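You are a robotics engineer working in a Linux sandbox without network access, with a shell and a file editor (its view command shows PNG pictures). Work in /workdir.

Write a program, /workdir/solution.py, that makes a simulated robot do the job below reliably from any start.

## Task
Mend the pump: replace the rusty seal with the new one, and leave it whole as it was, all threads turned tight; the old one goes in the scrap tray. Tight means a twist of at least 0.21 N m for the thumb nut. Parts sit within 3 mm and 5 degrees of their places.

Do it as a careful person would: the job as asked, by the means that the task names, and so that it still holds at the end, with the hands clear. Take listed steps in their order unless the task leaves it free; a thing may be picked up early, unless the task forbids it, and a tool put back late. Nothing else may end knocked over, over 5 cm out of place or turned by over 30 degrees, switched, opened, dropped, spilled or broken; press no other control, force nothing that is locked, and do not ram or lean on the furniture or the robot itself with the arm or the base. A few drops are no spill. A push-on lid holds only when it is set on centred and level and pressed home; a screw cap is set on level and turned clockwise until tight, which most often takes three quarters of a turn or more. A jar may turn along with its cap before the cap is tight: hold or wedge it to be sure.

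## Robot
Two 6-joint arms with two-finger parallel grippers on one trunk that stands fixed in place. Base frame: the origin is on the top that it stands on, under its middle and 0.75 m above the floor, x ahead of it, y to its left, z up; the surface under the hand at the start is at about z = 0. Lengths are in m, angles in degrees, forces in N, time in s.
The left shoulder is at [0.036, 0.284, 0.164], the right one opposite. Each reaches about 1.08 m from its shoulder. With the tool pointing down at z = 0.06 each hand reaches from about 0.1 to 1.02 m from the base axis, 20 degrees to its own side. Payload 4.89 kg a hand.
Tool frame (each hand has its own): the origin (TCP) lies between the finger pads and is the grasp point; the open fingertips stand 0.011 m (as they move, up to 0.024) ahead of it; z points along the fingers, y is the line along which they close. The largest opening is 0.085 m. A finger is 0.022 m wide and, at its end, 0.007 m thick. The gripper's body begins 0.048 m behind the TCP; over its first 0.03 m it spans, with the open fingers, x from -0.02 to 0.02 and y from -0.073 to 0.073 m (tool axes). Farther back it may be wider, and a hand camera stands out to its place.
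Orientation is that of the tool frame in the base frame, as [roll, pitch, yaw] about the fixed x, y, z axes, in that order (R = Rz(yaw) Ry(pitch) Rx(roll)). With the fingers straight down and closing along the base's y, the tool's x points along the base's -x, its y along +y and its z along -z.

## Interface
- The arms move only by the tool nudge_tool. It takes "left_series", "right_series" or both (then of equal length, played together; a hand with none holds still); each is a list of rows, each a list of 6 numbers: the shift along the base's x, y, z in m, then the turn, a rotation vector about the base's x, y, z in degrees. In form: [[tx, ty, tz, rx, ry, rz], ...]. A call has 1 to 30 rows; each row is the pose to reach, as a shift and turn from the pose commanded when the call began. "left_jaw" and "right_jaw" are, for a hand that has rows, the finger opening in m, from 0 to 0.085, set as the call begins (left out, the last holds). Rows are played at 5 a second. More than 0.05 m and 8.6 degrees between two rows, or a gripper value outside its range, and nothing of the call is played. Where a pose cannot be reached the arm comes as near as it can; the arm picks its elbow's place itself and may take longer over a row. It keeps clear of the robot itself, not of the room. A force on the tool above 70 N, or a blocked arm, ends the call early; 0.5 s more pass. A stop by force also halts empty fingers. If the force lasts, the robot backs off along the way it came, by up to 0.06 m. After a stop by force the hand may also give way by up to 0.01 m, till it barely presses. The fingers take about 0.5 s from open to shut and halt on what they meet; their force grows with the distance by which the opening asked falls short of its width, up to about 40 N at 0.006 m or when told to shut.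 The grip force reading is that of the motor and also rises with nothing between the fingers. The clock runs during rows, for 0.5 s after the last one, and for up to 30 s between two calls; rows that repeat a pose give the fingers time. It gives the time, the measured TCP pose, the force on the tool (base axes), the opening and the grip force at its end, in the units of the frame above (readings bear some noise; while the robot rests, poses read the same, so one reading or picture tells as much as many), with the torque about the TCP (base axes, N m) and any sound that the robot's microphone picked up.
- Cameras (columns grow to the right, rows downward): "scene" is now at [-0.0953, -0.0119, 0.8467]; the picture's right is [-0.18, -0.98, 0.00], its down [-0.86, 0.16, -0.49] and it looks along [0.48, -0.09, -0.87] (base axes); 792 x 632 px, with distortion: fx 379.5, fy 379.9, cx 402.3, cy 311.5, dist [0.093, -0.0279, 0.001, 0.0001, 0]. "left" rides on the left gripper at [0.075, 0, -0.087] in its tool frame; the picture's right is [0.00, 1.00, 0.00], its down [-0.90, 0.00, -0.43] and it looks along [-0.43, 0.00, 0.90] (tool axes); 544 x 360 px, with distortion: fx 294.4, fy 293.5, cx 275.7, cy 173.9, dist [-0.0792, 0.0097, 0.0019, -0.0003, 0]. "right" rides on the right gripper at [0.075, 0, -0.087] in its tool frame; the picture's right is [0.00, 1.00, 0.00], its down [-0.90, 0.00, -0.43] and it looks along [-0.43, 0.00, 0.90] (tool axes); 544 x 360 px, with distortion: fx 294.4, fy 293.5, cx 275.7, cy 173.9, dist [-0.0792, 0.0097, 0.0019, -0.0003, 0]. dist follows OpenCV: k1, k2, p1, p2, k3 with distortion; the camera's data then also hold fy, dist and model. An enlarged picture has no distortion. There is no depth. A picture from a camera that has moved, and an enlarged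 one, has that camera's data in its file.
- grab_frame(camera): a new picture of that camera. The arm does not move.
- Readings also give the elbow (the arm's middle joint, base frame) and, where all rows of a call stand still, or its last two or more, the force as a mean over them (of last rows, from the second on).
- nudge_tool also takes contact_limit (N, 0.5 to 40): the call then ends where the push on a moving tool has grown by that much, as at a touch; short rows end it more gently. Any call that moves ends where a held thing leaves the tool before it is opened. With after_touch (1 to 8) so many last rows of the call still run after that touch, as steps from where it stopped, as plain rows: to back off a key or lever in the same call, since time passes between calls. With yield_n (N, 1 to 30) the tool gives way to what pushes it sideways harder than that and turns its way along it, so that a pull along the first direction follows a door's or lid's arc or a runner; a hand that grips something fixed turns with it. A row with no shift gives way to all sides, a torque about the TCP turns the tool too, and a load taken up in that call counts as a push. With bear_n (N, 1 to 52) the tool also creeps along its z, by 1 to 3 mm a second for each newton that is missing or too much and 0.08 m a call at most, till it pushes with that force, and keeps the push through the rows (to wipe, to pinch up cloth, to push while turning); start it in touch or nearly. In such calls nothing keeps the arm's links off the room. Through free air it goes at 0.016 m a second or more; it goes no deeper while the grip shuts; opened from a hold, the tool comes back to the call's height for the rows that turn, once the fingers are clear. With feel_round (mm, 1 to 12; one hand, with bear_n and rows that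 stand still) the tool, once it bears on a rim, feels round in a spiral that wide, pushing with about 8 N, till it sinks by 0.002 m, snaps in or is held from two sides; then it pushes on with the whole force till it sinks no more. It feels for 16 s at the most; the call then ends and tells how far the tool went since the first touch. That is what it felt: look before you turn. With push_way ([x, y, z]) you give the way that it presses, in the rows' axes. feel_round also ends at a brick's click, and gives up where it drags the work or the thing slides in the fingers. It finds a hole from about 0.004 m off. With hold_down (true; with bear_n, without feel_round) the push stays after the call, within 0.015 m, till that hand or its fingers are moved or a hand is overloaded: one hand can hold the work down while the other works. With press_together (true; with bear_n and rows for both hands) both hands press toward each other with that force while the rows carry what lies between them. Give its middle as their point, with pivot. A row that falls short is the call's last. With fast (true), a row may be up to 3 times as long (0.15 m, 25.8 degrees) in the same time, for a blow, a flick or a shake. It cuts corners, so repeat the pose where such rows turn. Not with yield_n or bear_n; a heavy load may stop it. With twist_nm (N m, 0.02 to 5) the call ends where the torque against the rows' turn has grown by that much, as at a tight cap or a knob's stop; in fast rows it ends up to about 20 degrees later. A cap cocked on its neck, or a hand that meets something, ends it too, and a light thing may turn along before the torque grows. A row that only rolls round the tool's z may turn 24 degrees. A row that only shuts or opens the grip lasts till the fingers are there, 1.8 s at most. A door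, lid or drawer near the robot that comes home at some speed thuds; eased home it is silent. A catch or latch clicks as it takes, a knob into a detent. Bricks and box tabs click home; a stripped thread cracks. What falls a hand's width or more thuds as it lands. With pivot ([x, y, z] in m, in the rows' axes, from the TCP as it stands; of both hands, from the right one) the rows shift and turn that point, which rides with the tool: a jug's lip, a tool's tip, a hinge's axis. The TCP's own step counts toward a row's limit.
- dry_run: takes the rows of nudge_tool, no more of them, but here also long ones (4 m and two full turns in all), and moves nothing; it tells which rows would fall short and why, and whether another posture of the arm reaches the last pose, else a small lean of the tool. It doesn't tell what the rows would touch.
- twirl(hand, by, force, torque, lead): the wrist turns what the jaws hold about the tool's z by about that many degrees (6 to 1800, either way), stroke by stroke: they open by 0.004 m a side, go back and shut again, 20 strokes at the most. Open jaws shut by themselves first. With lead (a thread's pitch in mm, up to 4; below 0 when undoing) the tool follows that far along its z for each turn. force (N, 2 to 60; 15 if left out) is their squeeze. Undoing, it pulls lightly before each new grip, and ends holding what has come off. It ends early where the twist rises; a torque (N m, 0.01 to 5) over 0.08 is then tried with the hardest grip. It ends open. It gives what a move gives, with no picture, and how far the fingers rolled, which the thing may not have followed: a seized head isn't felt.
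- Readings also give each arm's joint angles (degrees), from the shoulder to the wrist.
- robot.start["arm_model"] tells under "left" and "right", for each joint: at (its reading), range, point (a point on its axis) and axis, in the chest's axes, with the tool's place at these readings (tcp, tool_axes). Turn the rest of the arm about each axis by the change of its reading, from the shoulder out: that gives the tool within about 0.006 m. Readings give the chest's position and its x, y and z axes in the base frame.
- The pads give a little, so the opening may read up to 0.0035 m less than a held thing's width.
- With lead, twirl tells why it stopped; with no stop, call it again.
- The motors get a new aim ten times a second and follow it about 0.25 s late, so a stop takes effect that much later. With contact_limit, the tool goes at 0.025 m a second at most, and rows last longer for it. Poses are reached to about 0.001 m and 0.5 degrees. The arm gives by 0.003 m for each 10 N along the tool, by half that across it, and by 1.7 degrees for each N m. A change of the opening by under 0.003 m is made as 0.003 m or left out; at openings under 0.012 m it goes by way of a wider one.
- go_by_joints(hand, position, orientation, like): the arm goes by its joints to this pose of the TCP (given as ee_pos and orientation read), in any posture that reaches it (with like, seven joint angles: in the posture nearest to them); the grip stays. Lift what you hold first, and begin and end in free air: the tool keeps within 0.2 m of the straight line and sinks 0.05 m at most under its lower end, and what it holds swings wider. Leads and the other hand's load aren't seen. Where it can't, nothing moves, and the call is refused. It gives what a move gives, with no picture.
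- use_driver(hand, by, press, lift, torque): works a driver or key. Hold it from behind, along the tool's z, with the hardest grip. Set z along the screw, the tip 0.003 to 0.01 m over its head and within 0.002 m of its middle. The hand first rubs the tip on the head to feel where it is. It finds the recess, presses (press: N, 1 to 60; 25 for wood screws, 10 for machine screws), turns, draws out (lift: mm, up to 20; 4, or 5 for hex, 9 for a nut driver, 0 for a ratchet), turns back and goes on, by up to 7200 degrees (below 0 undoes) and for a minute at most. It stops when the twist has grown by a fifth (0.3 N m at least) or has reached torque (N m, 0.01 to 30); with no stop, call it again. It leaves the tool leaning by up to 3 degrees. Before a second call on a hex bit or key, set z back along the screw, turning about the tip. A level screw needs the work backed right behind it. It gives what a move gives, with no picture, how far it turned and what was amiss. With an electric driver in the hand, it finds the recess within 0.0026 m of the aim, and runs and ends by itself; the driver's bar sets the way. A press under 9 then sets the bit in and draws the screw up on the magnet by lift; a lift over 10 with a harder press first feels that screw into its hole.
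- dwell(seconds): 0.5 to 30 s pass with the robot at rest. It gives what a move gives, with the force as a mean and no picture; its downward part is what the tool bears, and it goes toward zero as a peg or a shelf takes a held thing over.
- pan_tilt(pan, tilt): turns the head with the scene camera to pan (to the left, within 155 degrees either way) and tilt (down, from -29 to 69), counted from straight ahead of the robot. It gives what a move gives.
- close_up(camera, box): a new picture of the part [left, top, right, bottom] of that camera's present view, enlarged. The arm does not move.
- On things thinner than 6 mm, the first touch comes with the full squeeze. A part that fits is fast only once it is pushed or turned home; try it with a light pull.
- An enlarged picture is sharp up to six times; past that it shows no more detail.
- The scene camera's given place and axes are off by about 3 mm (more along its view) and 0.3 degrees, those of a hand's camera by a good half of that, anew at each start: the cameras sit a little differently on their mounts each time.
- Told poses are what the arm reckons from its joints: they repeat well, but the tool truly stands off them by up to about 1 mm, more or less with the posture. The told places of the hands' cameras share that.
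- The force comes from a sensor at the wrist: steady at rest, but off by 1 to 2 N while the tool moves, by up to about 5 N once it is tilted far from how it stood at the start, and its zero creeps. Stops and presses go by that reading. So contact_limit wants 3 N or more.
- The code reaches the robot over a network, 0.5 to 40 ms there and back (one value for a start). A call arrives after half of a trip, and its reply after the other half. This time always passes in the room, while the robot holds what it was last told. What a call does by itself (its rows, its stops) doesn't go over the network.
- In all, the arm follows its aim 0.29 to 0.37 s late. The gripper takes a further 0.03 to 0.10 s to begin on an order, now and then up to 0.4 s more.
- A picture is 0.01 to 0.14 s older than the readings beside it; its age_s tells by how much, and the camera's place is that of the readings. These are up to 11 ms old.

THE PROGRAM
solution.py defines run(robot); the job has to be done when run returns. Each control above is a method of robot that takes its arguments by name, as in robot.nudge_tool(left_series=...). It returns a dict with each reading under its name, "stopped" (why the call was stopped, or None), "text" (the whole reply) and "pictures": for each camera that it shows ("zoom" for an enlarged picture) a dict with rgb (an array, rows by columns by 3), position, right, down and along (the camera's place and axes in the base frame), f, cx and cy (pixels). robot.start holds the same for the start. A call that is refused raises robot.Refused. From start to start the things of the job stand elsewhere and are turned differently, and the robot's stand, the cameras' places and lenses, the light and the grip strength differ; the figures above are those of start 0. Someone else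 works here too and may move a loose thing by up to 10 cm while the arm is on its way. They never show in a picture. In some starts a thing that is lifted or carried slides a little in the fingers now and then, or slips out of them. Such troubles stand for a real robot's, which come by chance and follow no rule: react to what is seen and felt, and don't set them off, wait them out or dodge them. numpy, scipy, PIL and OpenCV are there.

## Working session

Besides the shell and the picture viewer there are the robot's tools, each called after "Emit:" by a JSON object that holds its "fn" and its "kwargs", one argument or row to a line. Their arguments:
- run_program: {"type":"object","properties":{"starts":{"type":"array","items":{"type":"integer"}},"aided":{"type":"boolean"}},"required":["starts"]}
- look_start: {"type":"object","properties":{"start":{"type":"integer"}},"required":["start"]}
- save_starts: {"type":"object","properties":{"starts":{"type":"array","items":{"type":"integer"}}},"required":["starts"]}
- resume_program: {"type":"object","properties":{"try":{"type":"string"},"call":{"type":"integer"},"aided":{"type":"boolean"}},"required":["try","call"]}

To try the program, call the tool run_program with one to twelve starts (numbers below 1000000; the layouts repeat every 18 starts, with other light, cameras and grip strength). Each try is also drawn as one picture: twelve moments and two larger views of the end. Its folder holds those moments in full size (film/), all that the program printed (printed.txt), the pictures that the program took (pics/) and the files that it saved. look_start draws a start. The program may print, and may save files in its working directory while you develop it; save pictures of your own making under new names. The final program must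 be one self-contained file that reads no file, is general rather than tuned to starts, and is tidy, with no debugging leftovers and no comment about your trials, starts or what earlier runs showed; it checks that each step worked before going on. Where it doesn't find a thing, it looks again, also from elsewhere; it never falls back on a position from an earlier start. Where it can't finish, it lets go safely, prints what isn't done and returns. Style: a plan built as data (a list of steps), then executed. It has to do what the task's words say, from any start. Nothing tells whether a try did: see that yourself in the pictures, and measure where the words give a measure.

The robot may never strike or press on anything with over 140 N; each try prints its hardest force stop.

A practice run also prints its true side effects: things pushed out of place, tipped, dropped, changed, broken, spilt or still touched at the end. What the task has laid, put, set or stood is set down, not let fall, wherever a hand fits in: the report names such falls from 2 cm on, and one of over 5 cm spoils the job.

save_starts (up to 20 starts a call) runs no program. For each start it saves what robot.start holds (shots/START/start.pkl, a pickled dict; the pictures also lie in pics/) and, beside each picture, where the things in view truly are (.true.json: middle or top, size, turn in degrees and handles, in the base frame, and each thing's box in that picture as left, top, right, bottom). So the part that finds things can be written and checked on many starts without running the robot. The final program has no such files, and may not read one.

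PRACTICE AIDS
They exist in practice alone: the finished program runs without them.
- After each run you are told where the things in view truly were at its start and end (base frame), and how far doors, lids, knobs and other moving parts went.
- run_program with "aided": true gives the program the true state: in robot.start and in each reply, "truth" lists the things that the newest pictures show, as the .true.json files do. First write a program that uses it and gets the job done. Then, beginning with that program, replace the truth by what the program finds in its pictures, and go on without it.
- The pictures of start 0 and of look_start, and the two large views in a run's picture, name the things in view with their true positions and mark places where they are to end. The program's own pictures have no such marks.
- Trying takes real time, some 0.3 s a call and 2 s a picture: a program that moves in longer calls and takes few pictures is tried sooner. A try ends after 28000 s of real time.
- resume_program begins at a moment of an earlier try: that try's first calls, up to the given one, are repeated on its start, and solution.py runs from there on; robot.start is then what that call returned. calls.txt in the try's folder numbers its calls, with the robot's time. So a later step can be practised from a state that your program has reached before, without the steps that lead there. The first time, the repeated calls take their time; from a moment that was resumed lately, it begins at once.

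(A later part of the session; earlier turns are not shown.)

```bash
cd /workdir; cat dev/p3_hand.py dev/p4_bench.py
```

```text
# ---------------------------------------------------------------- a hand and its camera

ROLL_LIMIT = 168.0


class Hand:
    """One arm with its gripper. It keeps track of the pose that it was last told to hold."""

    def __init__(self, robot, side):
        self.robot, self.side = robot, side
        self.shape = ArmShape(robot.start, side)
        self.read(robot.start)
        self.aim = self.pose

    def read(self, reply):
        def reading(name):
            return np.array(reply[f"{self.side}_{name}"], float)
        self.pose = Pose(reading("ee_pos"), Rotation.from_euler("xyz", reading("orientation"), degrees=True).as_matrix())
        self.force, self.gap = reading("ft_force"), float(reading("finger_gap"))
        self.stopped = reply.get("stopped")
        if any(key.startswith(f"{self.side} hand out of reach") for key in reply):
            self.stopped = self.stopped or "a pose was out of reach"

    @property
    def roll(self):
        return self.shape.roll(self.aim)

    def row(self, pose):
        return np.r_[pose.p - self.aim.p, turn_between(self.aim.R, pose.R)]

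    def series(self, rows):
        return {f"{self.side}_series": np.round(rows, 6).tolist()}

    def reaches(self, poses):
        """Whether the arm can go over to the first of these poses and on through the others."""
        poses = self.line(Pose(at_height(self.aim.p, max(self.aim.p[2], poses[0].p[2])), self.aim.R), poses[0], 0.1) + poses
        rows = [np.zeros(6)]
        for k in np.unique(np.linspace(0, len(poses) - 1, 30).round().astype(int)):
            row = self.row(poses[k])
            other_way = row - np.r_[0, 0, 0, 360 * unit(row[3:])]
            rows.append(min(row, other_way, key=lambda row: np.linalg.norm(row - rows[-1])))
        try:
            return f"{self.side} hand would fall short" not in self.robot.dry_run(**self.series(rows[1:]))
        except self.robot.Refused:
            return False

    def play(self, rows, jaw=None, **options):
        """Play one call's rows; returns why it stopped early, or None."""
        if jaw is not None:
            options[f"{self.side}_jaw"] = float(jaw)
        self.read(self.robot.nudge_tool(**self.series(rows), **options))
        shift, rotation = rows[-1][:3], rows[-1][3:]
        if not self.stopped:
            self.aim = Pose(self.aim.p + shift, turn(rotation) @ self.aim.R)
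        elif "on the row's line" in self.stopped:
            self.aim = self.aim.shifted(unit(shift) * ((self.pose.p - self.aim.p) @ unit(shift)))
        else:
            self.aim = self.pose
        return self.stopped

    def settle(self):
        """In free air the readings scatter about the aim, so they show where it really lies."""
        error = 0.3 * self.row(self.pose)
        self.aim = Pose(self.aim.p + error[:3], turn(error[3:]) @ self.aim.R)

    def line(self, start, goal, step=0.04):
        """Poses along the straight way, with the wrist rolling the way that keeps it within its range."""
        z0, z1 = start.R[:, 2], goal.R[:, 2]
        roll0, roll1 = self.shape.roll(start), self.shape.roll(goal)
        count = int(np.ceil(max(np.linalg.norm(goal.p - start.p) / step, abs(roll1 - roll0) / 8.0, 1)))
        while True:
            poses = [self.shape.rolled(start.p + t * (goal.p - start.p), unit(z0 + t * (z1 - z0)),
                                       roll0 + t * (roll1 - roll0)) for t in np.arange(1, count + 1) / count]
            if max(np.linalg.norm(turn_between(a.R, b.R)) for a, b in zip([start] + poses, poses)) < 8.4:
                return poses
            count += 1 + count // 8

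    def move(self, goal, jaw=None, step=0.04, rest=1, **options):
        """Go straight to the goal, by that step a row, and rest there for so many rows."""
        poses = self.line(self.aim, goal, step) + [goal] * rest
        while poses:
            rows = [self.row(poses.pop(0))]
            while poses and len(rows) < 30 and np.linalg.norm(self.row(poses[0])[3:]) < 165:
                rows.append(self.row(poses.pop(0)))
            if self.play(rows, jaw, **options):
                break
            jaw = None
        return self.stopped

    def spin(self, angle, jaw, lead=0.0, rate=23.0, **options):
        """Set the jaw, then roll about the tool's z while going along it by lead for each turn."""
        z, count = self.aim.R[:, 2], max(int(np.ceil(abs(angle) / rate)), 1)
        return self.play([np.r_[z * lead / 360, z] * angle * k / count for k in range(count + 1)], jaw, **options)

    def bear(self, force, **options):
        """Push along the tool with that force for a moment."""
        self.play([np.zeros(6)] * 2, bear_n=force, **options)
        self.aim = self.pose

    def set_jaw(self, jaw):
        return self.play([np.zeros(6)], jaw)


class Eye:
    """The camera on a hand."""

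    def __init__(self, hand):
        self.hand, self.mount, self.cast = hand, Pose(np.zeros(3)), np.zeros(3)
        self.lens = View(hand.robot.start["pictures"][hand.side], self.mount, self.mount, 0.0)
        self.seat = hand.pose.inverse() * self.lens.camera

    def look(self, centre=None, radius=None):
        """A picture, enlarged about a ball if one is given."""
        robot, side = self.hand.robot, self.hand.side
        if centre is None:
            picture = robot.grab_frame(camera=side)["pictures"][side]
        else:
            self.lens.camera = self.hand.pose * self.seat
            frame = np.array(self.lens.image.shape[1::-1])
            size = frame * np.clip(2 * radius / self.lens.pixel_size(centre) / frame[1], 0.3, 0.95)
            corner = np.clip(self.lens.project(centre) - size / 2, 0, frame - size)
            picture = robot.close_up(camera=side, box=np.r_[corner, corner + size].astype(int).tolist())["pictures"]["zoom"]
        view = View(picture, self.seat, self.mount, self.hand.gap)
        view.tints -= self.cast
        return view

    def balance(self, views):
        """Take the colour cast out of these views and all later ones, going by the bench's wood."""
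        cast = np.r_[np.median([view.bench_tint()[:2] for view in views], 0) - WOOD, 0.0]
        cast = np.clip(self.cast + cast, -0.12, 0.12) - self.cast
        self.cast += cast
        for view in views:
            view.tints -= cast


# ---------------------------------------------------------------- the pump and its parts

STUDS = 0.062 * heading(np.array([0.0, 120.0, 240.0]))
STUD_TOP, PITCH, THREAD = 0.1785, 0.00125, 0.0075
TRAY_FLOOR = 0.004
SEATED, RESTING, HELD, LOST = "seated", "resting", "held", "lost"


def at_studs(*ring):
    return [(*(1000 * stud[:2]), *ring) for stud in STUDS]


HOUSING = rings_mm((0, 0, 53.9, 43.4, 147, 154), (0, 0, 53.9, 36.9, 125, 147), (0, 0, 5, 0, 125, 164),
                   *at_studs(10, 0, 140, 154), *at_studs(4, 0, 154, 178.5))
RING_SHIFT = np.array([[1, 0, 0, 0, 0, 0], [0, 1, 0, 0, 0, 0], [0, 0, 0, 0, 1, 1]])
SPOUT = (0, -0.088, 0.12), (0.036, -0.04, 0.152)
MOTOR = rings_mm((0, 0, 53.9, 0, 110, 125), (0, 0, 64, 0, 0, 110))


@dataclass(eq=False)
class Part:
    """A loose part. Its frame has its origin in the middle of its foot, with z along its axis."""
    name: str
    shape: np.ndarray
    colours: tuple          # one for each ring
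    seat: Pose              # its place in the pump
    handle: int             # the ring by which it is taken
    tips: float             # how near its foot the fingertips may come
    symmetry: float = 0.0   # the turn after which it looks the same; 0 if it is round
    threaded: bool = False
    state: str = SEATED
    pose: Pose = None

    @property
    def width(self):
        return 2 * self.shape[self.handle, 2]

    @property
    def jaw(self):
        """The opening with which the fingers come to it and leave it."""
        return self.width + 0.014

    @property
    def radius(self):
        return float((np.hypot(self.shape[:, 0], self.shape[:, 1]) + self.shape[:, 2]).max())

    @property
    def height(self):
        return float(self.shape[:, 5].max())

    @property
    def middle(self):
        """The middle of its bulk, in its own frame."""
        return np.average(self.shape[:, 4:].mean(1), weights=self.shape[:, 2] ** 2) * UP

    @property
    def centre(self):
        return self.pose.apply(self.middle)

    def lowest(self, pose):
        return float(pose.apply(outline(self.shape, UP)[0])[:, 2].min())

    def colour_centre(self, views, place, alike):
        """The point near that place at which the views agree best on its colours, apart from things alike."""
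        points = place + ball(0.02 + 0.4 * self.radius, 0.001 + 0.03 * self.radius)
        points, votes = points[points[:, 2] > 0.004], 0.0
        for view in views:
            mask = view.apart_from(alike) * sum(view.mask(colour) for colour in set(self.colours) - {"dark"})
            votes += view.sample(cv2.GaussianBlur(mask, (0, 0), 0.6 * self.radius / view.pixel_size(place)), points[None])[0]
        return points[votes >= 0.9 * votes.max()].mean(0)

    def colour_share(self, views, pose, others):
        """How much of its surface, as the views show it at that pose, has the right colour."""
        out, right, shown = heading(np.arange(0.0, 360.0, 15.0)), 0.0, 1e-12
        for (x, y, radius, bore, low, high), colour in zip(self.shape, self.colours):
            face, wide = 0.65 * radius + 0.35 * bore, radius - bore
            for r, z, normal in ((radius, (low + high) / 2, (high - low) * out), (face, low, -wide * UP), (face, high, wide * UP)):
                skin = pose.apply(r * out + (x, y, z))
                for view in views if colour != "dark" else []:
                    area = r * np.maximum((normal @ pose.R.T * unit(view.camera.p - skin)).sum(-1), 0)
                    area *= in_sight(view, skin, [(self.shape, pose), *others])
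                    right, shown = right + area @ view.sample(view.mask(colour), skin[None])[0], shown + area.sum()
        return float(right / shown)


def make_parts():
    seal = rings_mm((0, 0, 12.65, 6, 0, 4), (0, 0, 12.9, 6, 4, 12))
    nut = rings_mm((0, 0, 9, 4.4, 0, 5), (0, 0, 13.65, 4.4, 5, 15.7))
    cover = rings_mm((0, 0, 53.8, 20, 0, 7), (0, 0, 24.9, 10.95, 7, 25.7), (0, 0, 15.9, 10.95, 25.7, 44),
                     *at_studs(9.95, 4.65, 0, 7))
    parts = [Part("rusty seal", seal, ("dark", "rust"), standing(0.125 * UP), 1, 0.0035),
             Part("new seal", seal, ("dark", "blue"), standing(0.125 * UP), 1, 0.0035, state=LOST),
             Part("impeller", rings_mm((0, 0, 34.75, 5.65, 0, 2.8), (0, 0, 11.8, 5.65, 2.8, 19.6)),
                  ("brass", "brass"), standing(0.137 * UP), 1, 0.011),
             Part("shaft cap", rings_mm((0, 0, 9.6, 5, 0, 13.8), (0, 0, 5, 0, 10, 13.8)),
                  ("red", "red"), standing(0.157 * UP), 0, 0.003),
             Part("diffuser", rings_mm((0, 0, 40.9, 14, 0, 6.3), (0, 0, 18.8, 14, 6.3, 21.8)),
                  ("white", "white"), standing(0.147 * UP), 1, 0.01),
             Part("cover", cover, ("teal", "teal", "brass") + ("teal",) * 3, standing(0.154 * UP), 2, 0.0295, 120.0)]
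    parts += [Part(f"nut {k + 1}", nut, ("brass", "brass"), standing(stud + 0.161 * UP), 1, 0.004, threaded=True)
              for k, stud in enumerate(STUDS)]
    return {part.name: part for part in parts}


# ---------------------------------------------------------------- what is known of the bench

BENCH_BOUNDS = (-0.2, 0.8, -0.7, 0.7)
HANDY = np.array([0.37, -0.1, 0.0])     # around here the right hand moves most freely


class Bench:
    """Where the things on the bench are, as the pictures have shown it."""

    def __init__(self):
        self.parts = make_parts()
        self.pump = self.tray = self.cells = self.room = None
        self.fixtures, self.backdrop = list(MAST), []

    def bodies(self, but=None):
        """The pump and the parts that are known to rest somewhere, each as (shape, pose)."""
        if self.pump is None:
            return []
        return [(HOUSING, self.pump), (MOTOR, self.pump)] + [
            (part.shape, part.pose) for part in self.parts.values() if part is not but and part.state in (SEATED, RESTING)]

    def obstacles(self):
        solids = self.fixtures + self.backdrop + [solid_rings(*body) for body in self.bodies()]
        if self.pump is not None:
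            solids += [solid_box(self.pump, (-0.072, -0.03, 0.04), (0, 0.03, 0.11)),
                       solid_box(self.pump, *SPOUT)]
        return solids + ([solid_tray(self.tray)] if self.tray is not None else [])

    def alike(self, part):
        """The hulls of the known things that could be taken for the part: much on the bench is of brass."""
        if "brass" not in part.colours:
            return []
        return [self.tray.apply(corners(*TRAY)), self.pump.apply(corners(*SPOUT))] + [
            other.pose.apply(outline(other.shape[np.array(other.colours) == "brass"], UP)[0]) for other in self.parts.values()
            if other is not part and other.state in (SEATED, RESTING) and "brass" in other.colours]

    def place_pump(self, pose):
        self.pump = pose
        for part in self.parts.values():
            if part.state == SEATED:
                part.pose = pose * part.seat

    def find_pump(self, views):
        """Find the pump by its top and its spout and, unless its cover is off, by its inlet and its nuts."""
        chart = Chart(views, BENCH_BOUNDS, 0.004)
        spout = (chart.layer("brass", 0.14), patch(0.005, 0.03, -0.085, -0.06))
        if self.parts["cover"].state in (SEATED, LOST):
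            marks = [(chart.layer("teal", 0.161), annulus(0.028, 0.05), 0.3), (*spout, 0.2),
                     (chart.layer("brass", 0.198), annulus(0.011, 0.016), 0.25),
                     (chart.layer("brass", 0.177), STUDS[:, None] + grid(0.012, 0.003), 0.25)]
        else:
            teal = chart.layer("teal", 0.154)
            marks = [(teal, annulus(0.045, 0.053), 0.4), (teal, STUDS[:, None] + annulus(0.005, 0.01), 0.3), (*spout, 0.3)]
        pose, score = chart.best(marks, np.arange(0.0, 360.0, 4.0))
        if score > 0.5:
            self.place_pump(pose)
        return score > 0.5

    def fit_pump(self, views, slack, reaches, twists=(0.0,), others=(), mount_slack=(0, 0)):
        """Bring the pump's place up to date by its housing, cover and nuts. None unless every view shows it there."""
        outer = [part for part in self.parts.values() if part.state == SEATED and (part.symmetry or part.threaded)]
        shape = np.vstack([HOUSING] + [part.shape + part.seat.p @ RING_SHIFT for part in outer])
        hiding = [body for body in self.bodies()[1:] if all(body[1] is not part.pose for part in outer)] + list(others)
        fit = max((fit_edges(views, shape, self.pump * standing(np.zeros(3), twist), (slack, slack, 0, 0, 0, 1000 * slack),
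                             hiding, reaches=reaches, mount_slack=mount_slack) for twist in twists), key=lambda fit: fit.share)
        if fit.worst < 0.33:
            return None
        self.place_pump(fit.pose)
        return fit

    def find_tray(self, views, others=()):
        """Find the tray; where it is known already, only if the views show enough of its surroundings."""
        chart, self.tray, before = Chart(views, BENCH_BOUNDS, 0.004), None, self.tray
        brass = chart.layer("brass", 0.015, self.obstacles() + list(others))
        rim = patch(-0.08, 0.08, -0.07, 0.07)
        rim = rim[(np.abs(rim[..., :2]) > (0.068, 0.058)).any(-1)]
        pose, score = chart.best([(brass, patch(-0.057, 0.057, -0.047, 0.047), 1), (brass, rim, -1)], np.arange(0.0, 180.0, 4.0))
        self.tray = pose if score > 0.55 else before
        return score > 0.55

    def chart_room(self, views):
        """Chart the bare bench, the wall behind it, and the leaflet and the labelled box that stand before the wall."""
        chart = Chart(views, BENCH_BOUNDS, 0.004)
        bare, white = chart.bare(), chart.layer("white", 0.0)
        self.cells = chart.cells
        self.room = chart.step * cv2.distanceTransform(np.pad(bare, 1).astype(np.uint8), cv2.DIST_L2, 5)[1:-1, 1:-1]
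        wall = chart.cells[bare.sum(1) * chart.step > 0.25, 0, 0].max()
        self.backdrop = [lambda P: wall - P[..., 0]]
        bare, edge, beyond = bare.astype(np.float32), patch(0, 0.03, 0, 0.42), patch(0, 0.03, -0.05, 0)
        leaflet, score = chart.best([(white - bare, edge, 1), (bare, edge - (0.03, 0, 0), 1), (bare - white, beyond, 0.3),
                                     (bare, beyond + (0, 0.05, 0), -0.3)],
                                    np.arange(-60.0, 61.0, 3.0), chart.cells[..., 0] < wall - 0.12)
        if score > 1.3:
            self.backdrop.append(solid_easel(leaflet))
        white = chart.layer("white", 0.045)
        label, score = chart.best([(white, patch(-0.006, 0.006, -0.06, 0.06), 1), (white, patch(0.03, 0.07, -0.08, 0.08), -1),
                                   (1 - bare, patch(-0.06, -0.025, -0.08, 0.08), -1)],
                                  np.arange(-30.0, 31.0, 3.0), np.abs(chart.cells[..., 0] - (wall - 0.14)) < 0.07)
        if score > 0.4:
            self.backdrop.append(solid_box(label, (-0.005, -0.1, 0), (0.105, 0.1, 0.072)))

    def rule_out(self, p):
        self.room = np.minimum(self.room, np.linalg.norm(self.cells - at_height(p, 0), axis=-1) - 0.04)

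    def free_spots(self, part, count=16):
        """Places to set a part down, apart from each other, the handiest first."""
        cells = self.cells[::2, ::2][self.room[::2, ::2] > part.radius + 0.03]
        cells = cells[np.min([solid(cells + 0.005 * UP) for solid in self.obstacles()], 0) > part.radius + 0.04]
        spots = []
        for cell in cells[np.argsort(np.linalg.norm(cells - HANDY, axis=1))]:
            if len(spots) < count and all(gap_xy(cell, spot) > 0.04 for spot in spots):
                spots.append(cell)
        return spots

    def sightings(self, part, views, tried=(), count=3):
        """Untried places, on the bench or in the pump, at which the views show a patch like the part; likeliest first."""
        x, y, _ = self.pump.p
        levels = [(BENCH_BOUNDS, 0.01)] + [((x - 0.08, x + 0.08, y - 0.08, y + 0.08), z) for z in (0.134, 0.15, 0.168, 0.186)]
        found, known, alike = [], self.obstacles(), self.alike(part)
        for bounds, z in levels:
            chart = Chart(views, bounds, 0.003)
            layer = sum(chart.layer(colour, z, known, alike) * (0.35 if colour == "dark" else 1) for colour in set(part.colours))
            scores, _ = chart.match([(layer, grid(0.9 * part.radius, 0.002), 1),
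                                     (layer, annulus(part.radius + 0.009, part.radius + 0.02), -1.5)])
            peaks = (scores > 0.12) & (scores == cv2.dilate(scores, np.ones((15, 15))))
            found += [(score, cell + z * UP) for score, cell in zip(scores[peaks], chart.cells[peaks])]
        best, last = [], self.pump.p if part.pose is None else part.pose.p
        for _, place in sorted(found, key=lambda item: gap_xy(item[1], last) - item[0]):
            if len(best) < count and all(np.linalg.norm(place - other) > 0.025 for other in [*best, *tried]):
                best.append(place)
        return best

    def confirm(self, part, views, pose=None, slack=(0.002, 0.002, 0, 0, 0, 3.0)):
        """Whether the views show the part about at that pose, or else its last one; if so its pose is corrected."""
        others = self.bodies(but=part)
        fit = fit_edges(views, part.shape, pose or part.pose, slack, others, reaches=(3, 2, 1.2, 0.7, 0.5, 0.4))
        if fit.share < 0.35 or part.colour_share(views, fit.pose, others) < max(0.9 - 1.2 * fit.share, 0.05):
            return False
        part.pose = fit.pose
        return True

    def make_out(self, part, views, place):
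        """Work out how the part lies, if it is near that place, from views on several sides of it."""
        others, blur = self.bodies(but=part), 0.0006 + 0.1 * part.radius
        centre, shifts = part.colour_centre(views, place, self.alike(part)), ball(3.1 * blur, blur)
        last, starts = part.pose, []
        for R in attitudes(part.symmetry):
            R = R @ turn((last.yaw if last else 0.0) * UP)
            pose = Pose(centre - R @ part.middle, R)
            if part.lowest(pose) > -3 * blur:
                scores = edge_scores(views, part.shape, pose, shifts, blur, others)
                starts.append((scores.max(), pose.shifted(shifts[scores.argmax()])))
        fits = [fit_edges(views, part.shape, pose, (0.003,) * 3 + (10.0,) * 3, others, reaches=np.geomspace(1500 * blur, 0.5, 8))
                for _, pose in sorted(starts, key=lambda start: -start[0])[:25]]
        fits = [fit for fit in fits if part.lowest(fit.pose) > -0.003]
        if not fits:
            return False
        pose = max(fits, key=lambda fit: sum(fit.counts) * (
            fit.share + 0.5 * part.colour_share(views, fit.pose, others) - 0.8)).pose
        if pose.tilt < 5 and abs(pose.p[2]) < 0.002:
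            pose = Pose(at_height(pose.p, 0.0), swing(pose.R[:, 2], UP) @ pose.R)
        return self.confirm(part, views, pose)

    def is_home(self, part):
        """Whether the part was last seen in its place in the pump."""
        error = (self.pump * part.seat).inverse() * part.pose
        return gap_xy(error.p, (0, 0)) < 0.0022 and abs(error.p[2]) < 0.0016 and error.tilt < 3.5

    def on_stud(self, nut):
        """Whether the nut is on one of the studs; if so, that stud becomes its own."""
        for other in self.parts.values():
            error = (self.pump * other.seat).inverse() * nut.pose
            if other.threaded and gap_xy(error.p, (0, 0)) < 0.003 and abs(error.p[2]) < 0.012 and error.tilt < 12:
                nut.seat, other.seat = other.seat, nut.seat
                return True
        return False

    def in_tray(self, part):
        return bool((np.abs(self.tray.inverse().apply(part.centre)) < (0.055, 0.045, 0.025)).all())
```

```bash
cd /workdir; sed -n 1,330p dev/p5_job.py
```

```text
# ---------------------------------------------------------------- the work

HOME_YAW = 180.0                        # the camera faces the robot unless there is a reason for another way
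LEAN_RANGE = (-55.0, 35.0)              # how far the tool can lean at the bench, away from its camera and towards it
LOOKOUTS = [(0.25, -0.03, 0.43), (0.2, 0.2, 0.43), (0.3, -0.25, 0.43), (0.42, 0.05, 0.43)]
TWISTS = (0.0, -4.0, 4.0, -8.0, 8.0)    # by so much the pump may be turned from where it is thought to stand
TIGHT = 0.3                             # N m: a nut is tight when it bears this twist from the start of a stroke
TRIES = 8                               # for each step


class Mechanic:
    """Does the steps of the job with the right hand. Each step can be begun again after a mishap."""

    def __init__(self, robot):
        self.left, self.hand = Hand(robot, "left"), Hand(robot, "right")
        self.eye, self.bench = Eye(self.hand), Bench()
        self.held, self.grip = None, None   # the part in the fingers, and its pose in the tool's frame
        self.misses = []                    # tool poses from which a part could not be taken

    # ---- getting about

    def check(self, stop_expected=False):
        """After a move: is the part still in the fingers, and did the move run to its end?"""
        if self.held and self.hand.gap < 0.007:
            part = self.let_go(LOST)
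            raise Trouble(f"the {part.name} slipped out of the fingers")
        if self.hand.stopped and not stop_expected:
            raise Trouble(f"the arm stopped ({self.hand.stopped})")

    def go(self, goal, **options):
        self.hand.move(goal, **options)
        self.check()
        self.hand.settle()

    def feel(self, goal, force, step=0.002):
        """Go slowly towards the goal until something pushes back with that force; says whether it did."""
        touched = self.hand.move(goal, step=step, rest=0, contact_limit=force)
        self.check(stop_expected=True)
        return bool(touched)

    def room(self, poses, gap, load=None):
        return self.hand.shape.clearance(poses, gap, self.bench.obstacles(), load)

    def route(self, goal, gap):
        """The bends of the lowest clear way to the goal: up, across and down."""
        hand, load = self.hand, None
        if self.held:
            load = np.r_[self.grip.apply(self.held.middle), np.hypot(self.held.radius, self.held.height / 2)][None]
        for need in (0.02, 0.008, 0.0):
            for detour in ([], [hand.shape.rolled(np.array(LOOKOUTS[0]), -UP, 0.0)]):
                for z in np.arange(max(hand.aim.p[2], goal.p[2]), 0.52, 0.025):
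                    bends = [Pose(at_height(pose.p, z), pose.R) for pose in (hand.aim, *detour, goal)]
                    way = bends[:1] + [pose for a, b in zip(bends, bends[1:]) for pose in hand.line(a, b, 0.02)]
                    if self.room([pose.shifted(-0.01 * UP) for pose in way], gap, load).min() > need and hand.reaches(way):
                        return bends + [goal]
        raise NoWay("there is no clear way for the arm")

    def travel(self, goal, jaw=None):
        for bend in self.route(goal, max(self.hand.gap, jaw or 0)):
            if np.abs(self.hand.row(bend) * (1000, 1000, 1000, 1, 1, 1)).max() > 0.5:
                self.go(bend, jaw=jaw if bend is goal else None)
        if jaw is not None and abs(self.hand.gap - jaw) > 0.002:
            self.hand.set_jaw(jaw)

    def choose(self, options, gap, away):
        """Of (cost, tool pose) options, the cheapest that the arm can come down to by way of away(pose).

        Little room on the way adds to the cost.
        """
        queue = [(cost, k, pose, None) for k, (cost, pose) in enumerate(options)
                 if abs(self.hand.shape.roll(pose)) < ROLL_LIMIT - 5]
        heapq.heapify(queue)
        while queue:
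            cost, k, pose, way = heapq.heappop(queue)
            if way is None:
                way = [away(pose).shifted(z * UP) for z in (0.2, 0.15, 0.1, 0.05, 0)] + self.hand.line(away(pose), pose, 0.02)
                room = self.room(way, gap).min()
                if room > 0.006:
                    heapq.heappush(queue, (cost + 400 * max(0.02 - room, 0), k, pose, way))
            elif self.hand.reaches(way):
                return pose
        raise NoWay("the hand cannot get there")

    # ---- looking

    def look_from(self, poses, centre=None, radius=None):
        """Pictures from those of the poses that the arm can get to."""
        views = []
        for pose in poses:
            if self.room([pose], 0.085)[0] > 0.01 and self.hand.reaches([pose]):
                with contextlib.suppress(NoWay):
                    self.travel(pose, jaw=None if self.held else 0.085)
                    views.append(self.eye.look(centre, radius))
        return views

    def poses_around(self, p, yaws=(20, 110, 200, 290)):
        """Upright poses at p with the camera facing those ways, in the order that suits the wrist."""
        shape, p = self.hand.shape, np.array(p, float)
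        rolls = sorted(np.clip(shape.roll(Pose(p, tool_down(yaw))), -ROLL_LIMIT, ROLL_LIMIT) for yaw in yaws)
        if self.hand.roll > (rolls[0] + rolls[-1]) / 2:
            rolls.reverse()
        return [shape.rolled(p, -UP, roll) for roll in rolls]

    def look_at_pump(self, height, yaws):
        p = self.bench.pump.p
        return self.look_from(self.poses_around(p + height * UP, yaws), p + 0.16 * UP, 0.075)

    def look_for_pump(self):
        """The pump does not show where it stood: look for it from higher up."""
        bench, before = self.bench, self.bench.pump
        views = self.look_from(self.poses_around(at_height(before.p, LOOKOUTS[0][2])))
        if bench.find_pump(views):
            bench.fit_pump(views, 0.004, (8, 6, 4, 3, 2))
            if bench.fit_pump(self.look_at_pump(0.25, (60, 180, 300)), 0.003, (5, 4, 2, 1.2, 0.7, 0.5, 0.4), TWISTS):
                return
        bench.place_pump(before)

    def check_pump(self, part=None, height=0.225):
        """Look into the pump from two sides to bring its place up to date, and to see that a part just fitted sits right."""
        bench, facing = self.bench, HOME_YAW
        if part:
            part.state, part.pose = SEATED, bench.pump * part.seat
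            facing = azimuth(part.pose.p - bench.pump.p) if part.seat.p[:2].any() else facing
        views = self.look_at_pump(height, (facing - 65, facing + 65))
        found = bench.fit_pump(views, 0.002, (4, 2, 1.2, 0.7, 0.5, 0.4), TWISTS)
        if part and not (found and bench.confirm(part, views, slack=(0.001, 0.001, 0.002, 2.0, 2.0, 1.0)) and bench.is_home(part)):
            part.state = LOST
            raise Trouble(f"the {part.name} does not sit in its place")
        if not found:
            self.look_for_pump()
        bench.place_pump(bench.pump)

    def take_stock(self):
        """After a mishap the pump may have shifted."""
        if self.bench.pump and not self.held:
            self.check_pump(height=0.26)

    def examine(self, part, place):
        """Look at that place from three sides to see whether the part is there and how it lies."""
        views = []
        for side in (180.0, 300.0, 60.0):
            options = [(abs(aside) / 5 + abs(lean - 20) / 4 + 80 * back, Pose(place, tool_down(side + aside, lean)).backed(back))
                       for aside in (0, -25, 25, -50, 50) for lean in (20, 0, -15) for back in (0.11, 0.17, 0.24, 0.31)]
            with contextlib.suppress(NoWay):
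                pose = self.choose(options, 0.085, lambda pose: pose.shifted(0.01 * UP))
                views += self.look_from([pose], place, part.radius + 0.03)
        return len(views) > 1 and self.bench.make_out(part, views, place)

    def search(self, part):
        """Find a part: first around the place where it was last seen, then all over the bench."""
        stations, tried = list(LOOKOUTS), []
        if part.pose is not None:
            stations.insert(0, at_height(part.pose.p, 0.3))
        for station in stations:
            for place in self.bench.sightings(part, self.look_from(self.poses_around(station)), tried):
                if self.examine(part, place):
                    part.state = RESTING
                    return
                tried.append(place)
        raise Trouble(f"the {part.name} was not found")

    def sits(self, part):
        """Whether the part is in its place in the pump; a lost one is looked for first."""
        if part.state == LOST:
            self.search(part)
            if self.bench.is_home(part):
                part.state = SEATED
        return part.state == SEATED

    def check_grip(self):
        """Look at the part in the fingers and note how it sits; returns the view, and whether that is known exactly."""
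        part, tool = self.held, self.hand.pose
        view = self.eye.look((tool * self.grip).apply(part.middle + 0.01 * UP), max(part.radius, 0.05) + 0.015)
        pose, axes = view.tool * self.grip, view.tool.R
        steady = fit_edges([view], part.shape, pose, (0.0003, 0.0002, 0.0002, 0.2, 0.4, 0.4), axes=axes, reaches=(1.2, 0.7, 0.5, 0.4))
        shifts = grid(0.009, 0.001, axes[:, 0], axes[:, 2])
        best = shifts[np.argmax(edge_scores([view], part.shape, pose, shifts, 0.001))]
        free = fit_edges([view], part.shape, pose.shifted(best), (0.002, 0.0003, 0.002, 0.3, 2.0, 1.0), axes=axes)
        # One view tells a shift across the line of sight far better than one along it, above all for a small part.
        before, now = pose.apply(part.middle), free.pose.apply(part.middle)
        across = np.linalg.norm(np.cross(now - before, unit(before - view.camera.p)))
        slid = free.share > steady.share + (0.05 if across > 0.001 else 0.22)
        self.grip = view.tool.inverse() * (free if slid else steady).pose
        return view, max(free.share, steady.share) > 0.45 and not (slid and part.radius < 0.02)

    # ---- taking and leaving

    def grasps(self, part):
        """Ways to take the part as (cost, tool pose).

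        The best ones let the hand set it down upright. In a tight place it may be taken off its middle or by its faces.
        """
        axis, handle = part.pose.R[:, 2], part.shape[part.handle, 4:].mean()
        outwards = azimuth(part.centre - self.bench.pump.p) if 0.01 < gap_xy(part.centre, self.bench.pump.p) < 0.05 else HOME_YAW
        level = unit(np.cross(UP if 10 < part.pose.tilt < 170 else heading(outwards), axis))
        holds = [(turn(clock * axis) @ level, -axis, handle, 0) for clock in np.arange(0.0, 360.0, 15.0)]
        holds += [(side * axis, np.cross(level, axis), part.height / 2, 300) for side in (-1, 1)]
        for y, ahead, height, extra in holds:
            anchor = part.pose.apply(height * UP)
            headroom = anchor[2] - part.lowest(part.pose) - 0.002
            for pitch in np.arange(-170.0, 181.0, 10.0):
                z = turn(pitch * y) @ ahead
                x = np.cross(y, z)
                if z[2] > -0.55 or abs(y[2]) > 0.65:
                    continue
                tilt_left = abs(pitch + np.clip(-pitch, *LEAN_RANGE))
                cost = extra + tilt_left + 0.4 * abs(pitch) + 0.01 * abs(wrap(azimuth(x) - HOME_YAW))
                for aside in (0.0, -0.007, 0.007):
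                    depth = min(handle - part.tips, (headroom + aside * x[2] - 0.011 * abs(x[2])) / -z[2])
                    if depth > -0.002:
                        pose = Pose(anchor + aside * x, np.stack([x, y, z], 1))
                        yield cost + 10000 * abs(aside), pose.backed(tip_reach(part.width) - depth)

    def best_grasp(self, part):
        """The tool's pose and opening for taking the part; ways like one that has failed come last."""
        def misses(pose):
            return sum(gap_xy(pose.p, miss.p) < 0.02 and pose.R[:, 0] @ miss.R[:, 0] > 0.75 for miss in self.misses)

        options = [(cost + 50 * misses(pose), pose) for cost, pose in self.grasps(part)]
        for jaw in (part.jaw, part.width + 0.005):
            with contextlib.suppress(NoWay):
                return self.choose(options, jaw, lambda pose: pose.backed(0.1)), jaw
        part.state = LOST
        raise Trouble(f"the fingers cannot get at the {part.name}")

    def close_in(self, part, grasp, jaw):
        """Bring the open fingers about the part, looking on the way whether it is still there."""
        hold = part.pose.inverse() * grasp
        self.travel(grasp.backed(0.1), jaw=jaw)
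        for back in (0.1, 0.04, 0.0):
            goal = (part.pose * hold).backed(back)
            if back == 0.04:
                self.go(goal)
            blocked_way = back == 0 and self.feel(goal, 6, step=0.004)
            if blocked_way or not self.bench.confirm(part, [self.eye.look(part.centre, part.radius + 0.015)]):
                self.back_off(part, grasp, "is not where it was")
        if np.linalg.norm((part.pose * hold).p - self.hand.aim.p) > 0.001:
            self.go(part.pose * hold)

    def grasp(self, part):
        """Shut the fingers on the part and note how it sits in them."""
        jaw = self.hand.gap
        self.hand.set_jaw(0.0)
        view = self.eye.look(part.centre, part.radius + 0.015)
        span = part.height if abs(view.tool.R[:, 1] @ part.pose.R[:, 2]) > 0.7 else part.width
        if not self.bench.confirm(part, [view]) or abs(self.hand.gap + 0.001 - span) > 0.004:
            self.hand.set_jaw(jaw)
            self.back_off(part, self.hand.aim, "did not come between the fingers")
        self.held, self.grip, part.state = part, view.tool.inverse() * part.pose, HELD

    def back_off(self, part, grasp, reason):
        part.state = LOST
        self.misses.append(grasp)
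        self.go(grasp.backed(0.1))
        raise Trouble(f"the {part.name} {reason}")

    def let_go(self, state):
        part, self.held = self.held, None
        part.pose, part.state = self.hand.pose * self.grip, state
        return part

    def release(self, state):
        """Open the fingers and raise the hand."""
        part = self.let_go(state)
        self.hand.set_jaw(part.jaw)
        self.go(self.hand.aim.shifted(0.06 * UP), step=0.015)
        return part

    def lift(self):
        """Lift the held part; in the pump it is drawn straight up, off the shaft or the studs."""
        aim = self.hand.aim
        if self.feel(aim.shifted(0.05 * UP) if aim.p[2] > HOUSING[:, 4].min() else aim.backed(0.05), 15, step=0.005):
            raise Trouble(f"the {self.release(LOST).name} is stuck")

    def take(self, part):
        """Get the part into the fingers and off its support."""
        if self.held is not part:
            if part.state == LOST:
                self.search(part)
            self.close_in(part, *self.best_grasp(part))
            self.grasp(part)
            self.lift()

    @property
    def pitch(self):
        """The lean of the tool at which the part in the fingers stands upright; none if it is held by its faces."""
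        x, y, z = self.grip.R[:, 2]
        return float(np.degrees(np.arctan2(-x, -z))) if abs(y) < 0.7 else 0.0

    def take_square(self, part):
        """Take the part from straight above; one that lies or is badly placed is first stood on a free spot."""
        for _ in range(6):
            self.take(part)
            if self.grip.tilt > 175:
                return
            self.set_down(self.bench.free_spots(part))
        raise Trouble(f"the {part.name} could not be stood upright")

    def set_down(self, spots, leans=(0,)):
        """Set the held part down on the first of the spots that suits, as nearly upright as the hand can."""
        part, hand, options = self.held, self.hand, []
        lean = np.clip(self.pitch, *LEAN_RANGE)
        for extra in leans:
            for yaw in np.arange(-180.0, 180.0, 20.0):
                tool = Pose(np.zeros(3), tool_down(HOME_YAW + yaw, lean + extra))
                balls = gripper_balls(part.jaw)
                lowest = min(part.lowest(tool * self.grip), (tool.apply(balls[:, :3])[:, 2] - balls[:, 3]).min() - 0.0015)
                offset = at_height((tool * self.grip).apply(part.middle), lowest)
                options += [(0.5 * k + 0.02 * abs(yaw) + 0.3 * abs(extra), tool.shifted(spot - offset)) for k, spot in enumerate(spots)]
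        goal = self.choose(options, part.jaw, lambda pose: pose.shifted(0.05 * UP))
        self.travel(goal.shifted(0.05 * UP))
        before = self.grip
        self.check_grip()
        goal = goal.shifted(max((goal * before).p[2] - (goal * self.grip).p[2], 0) * UP)
        if self.feel(goal.shifted(0.01 * UP), 5, step=0.005):
            self.go(goal.shifted(0.06 * UP))
            self.bench.rule_out(hand.pose.p)
            raise Trouble(f"something is in the way of the {part.name}")
        self.feel(goal.shifted(-0.012 * UP), 4)
        self.release(RESTING)
        if part.pose.tilt < 30:
            part.pose = Pose(at_height(part.pose.p, spots[0][2]), swing(part.pose.R[:, 2], UP) @ part.pose.R)
        seen = self.bench.confirm(part, [self.eye.look(part.centre, part.radius + 0.015)])
        if not (seen and part.pose.tilt < 30 or self.examine(part, part.centre)):
            part.state = LOST

    def sinks(self, height, **search):
        """Bear on the held part for as long as it gives way; says whether the tool has come down to that height."""
```

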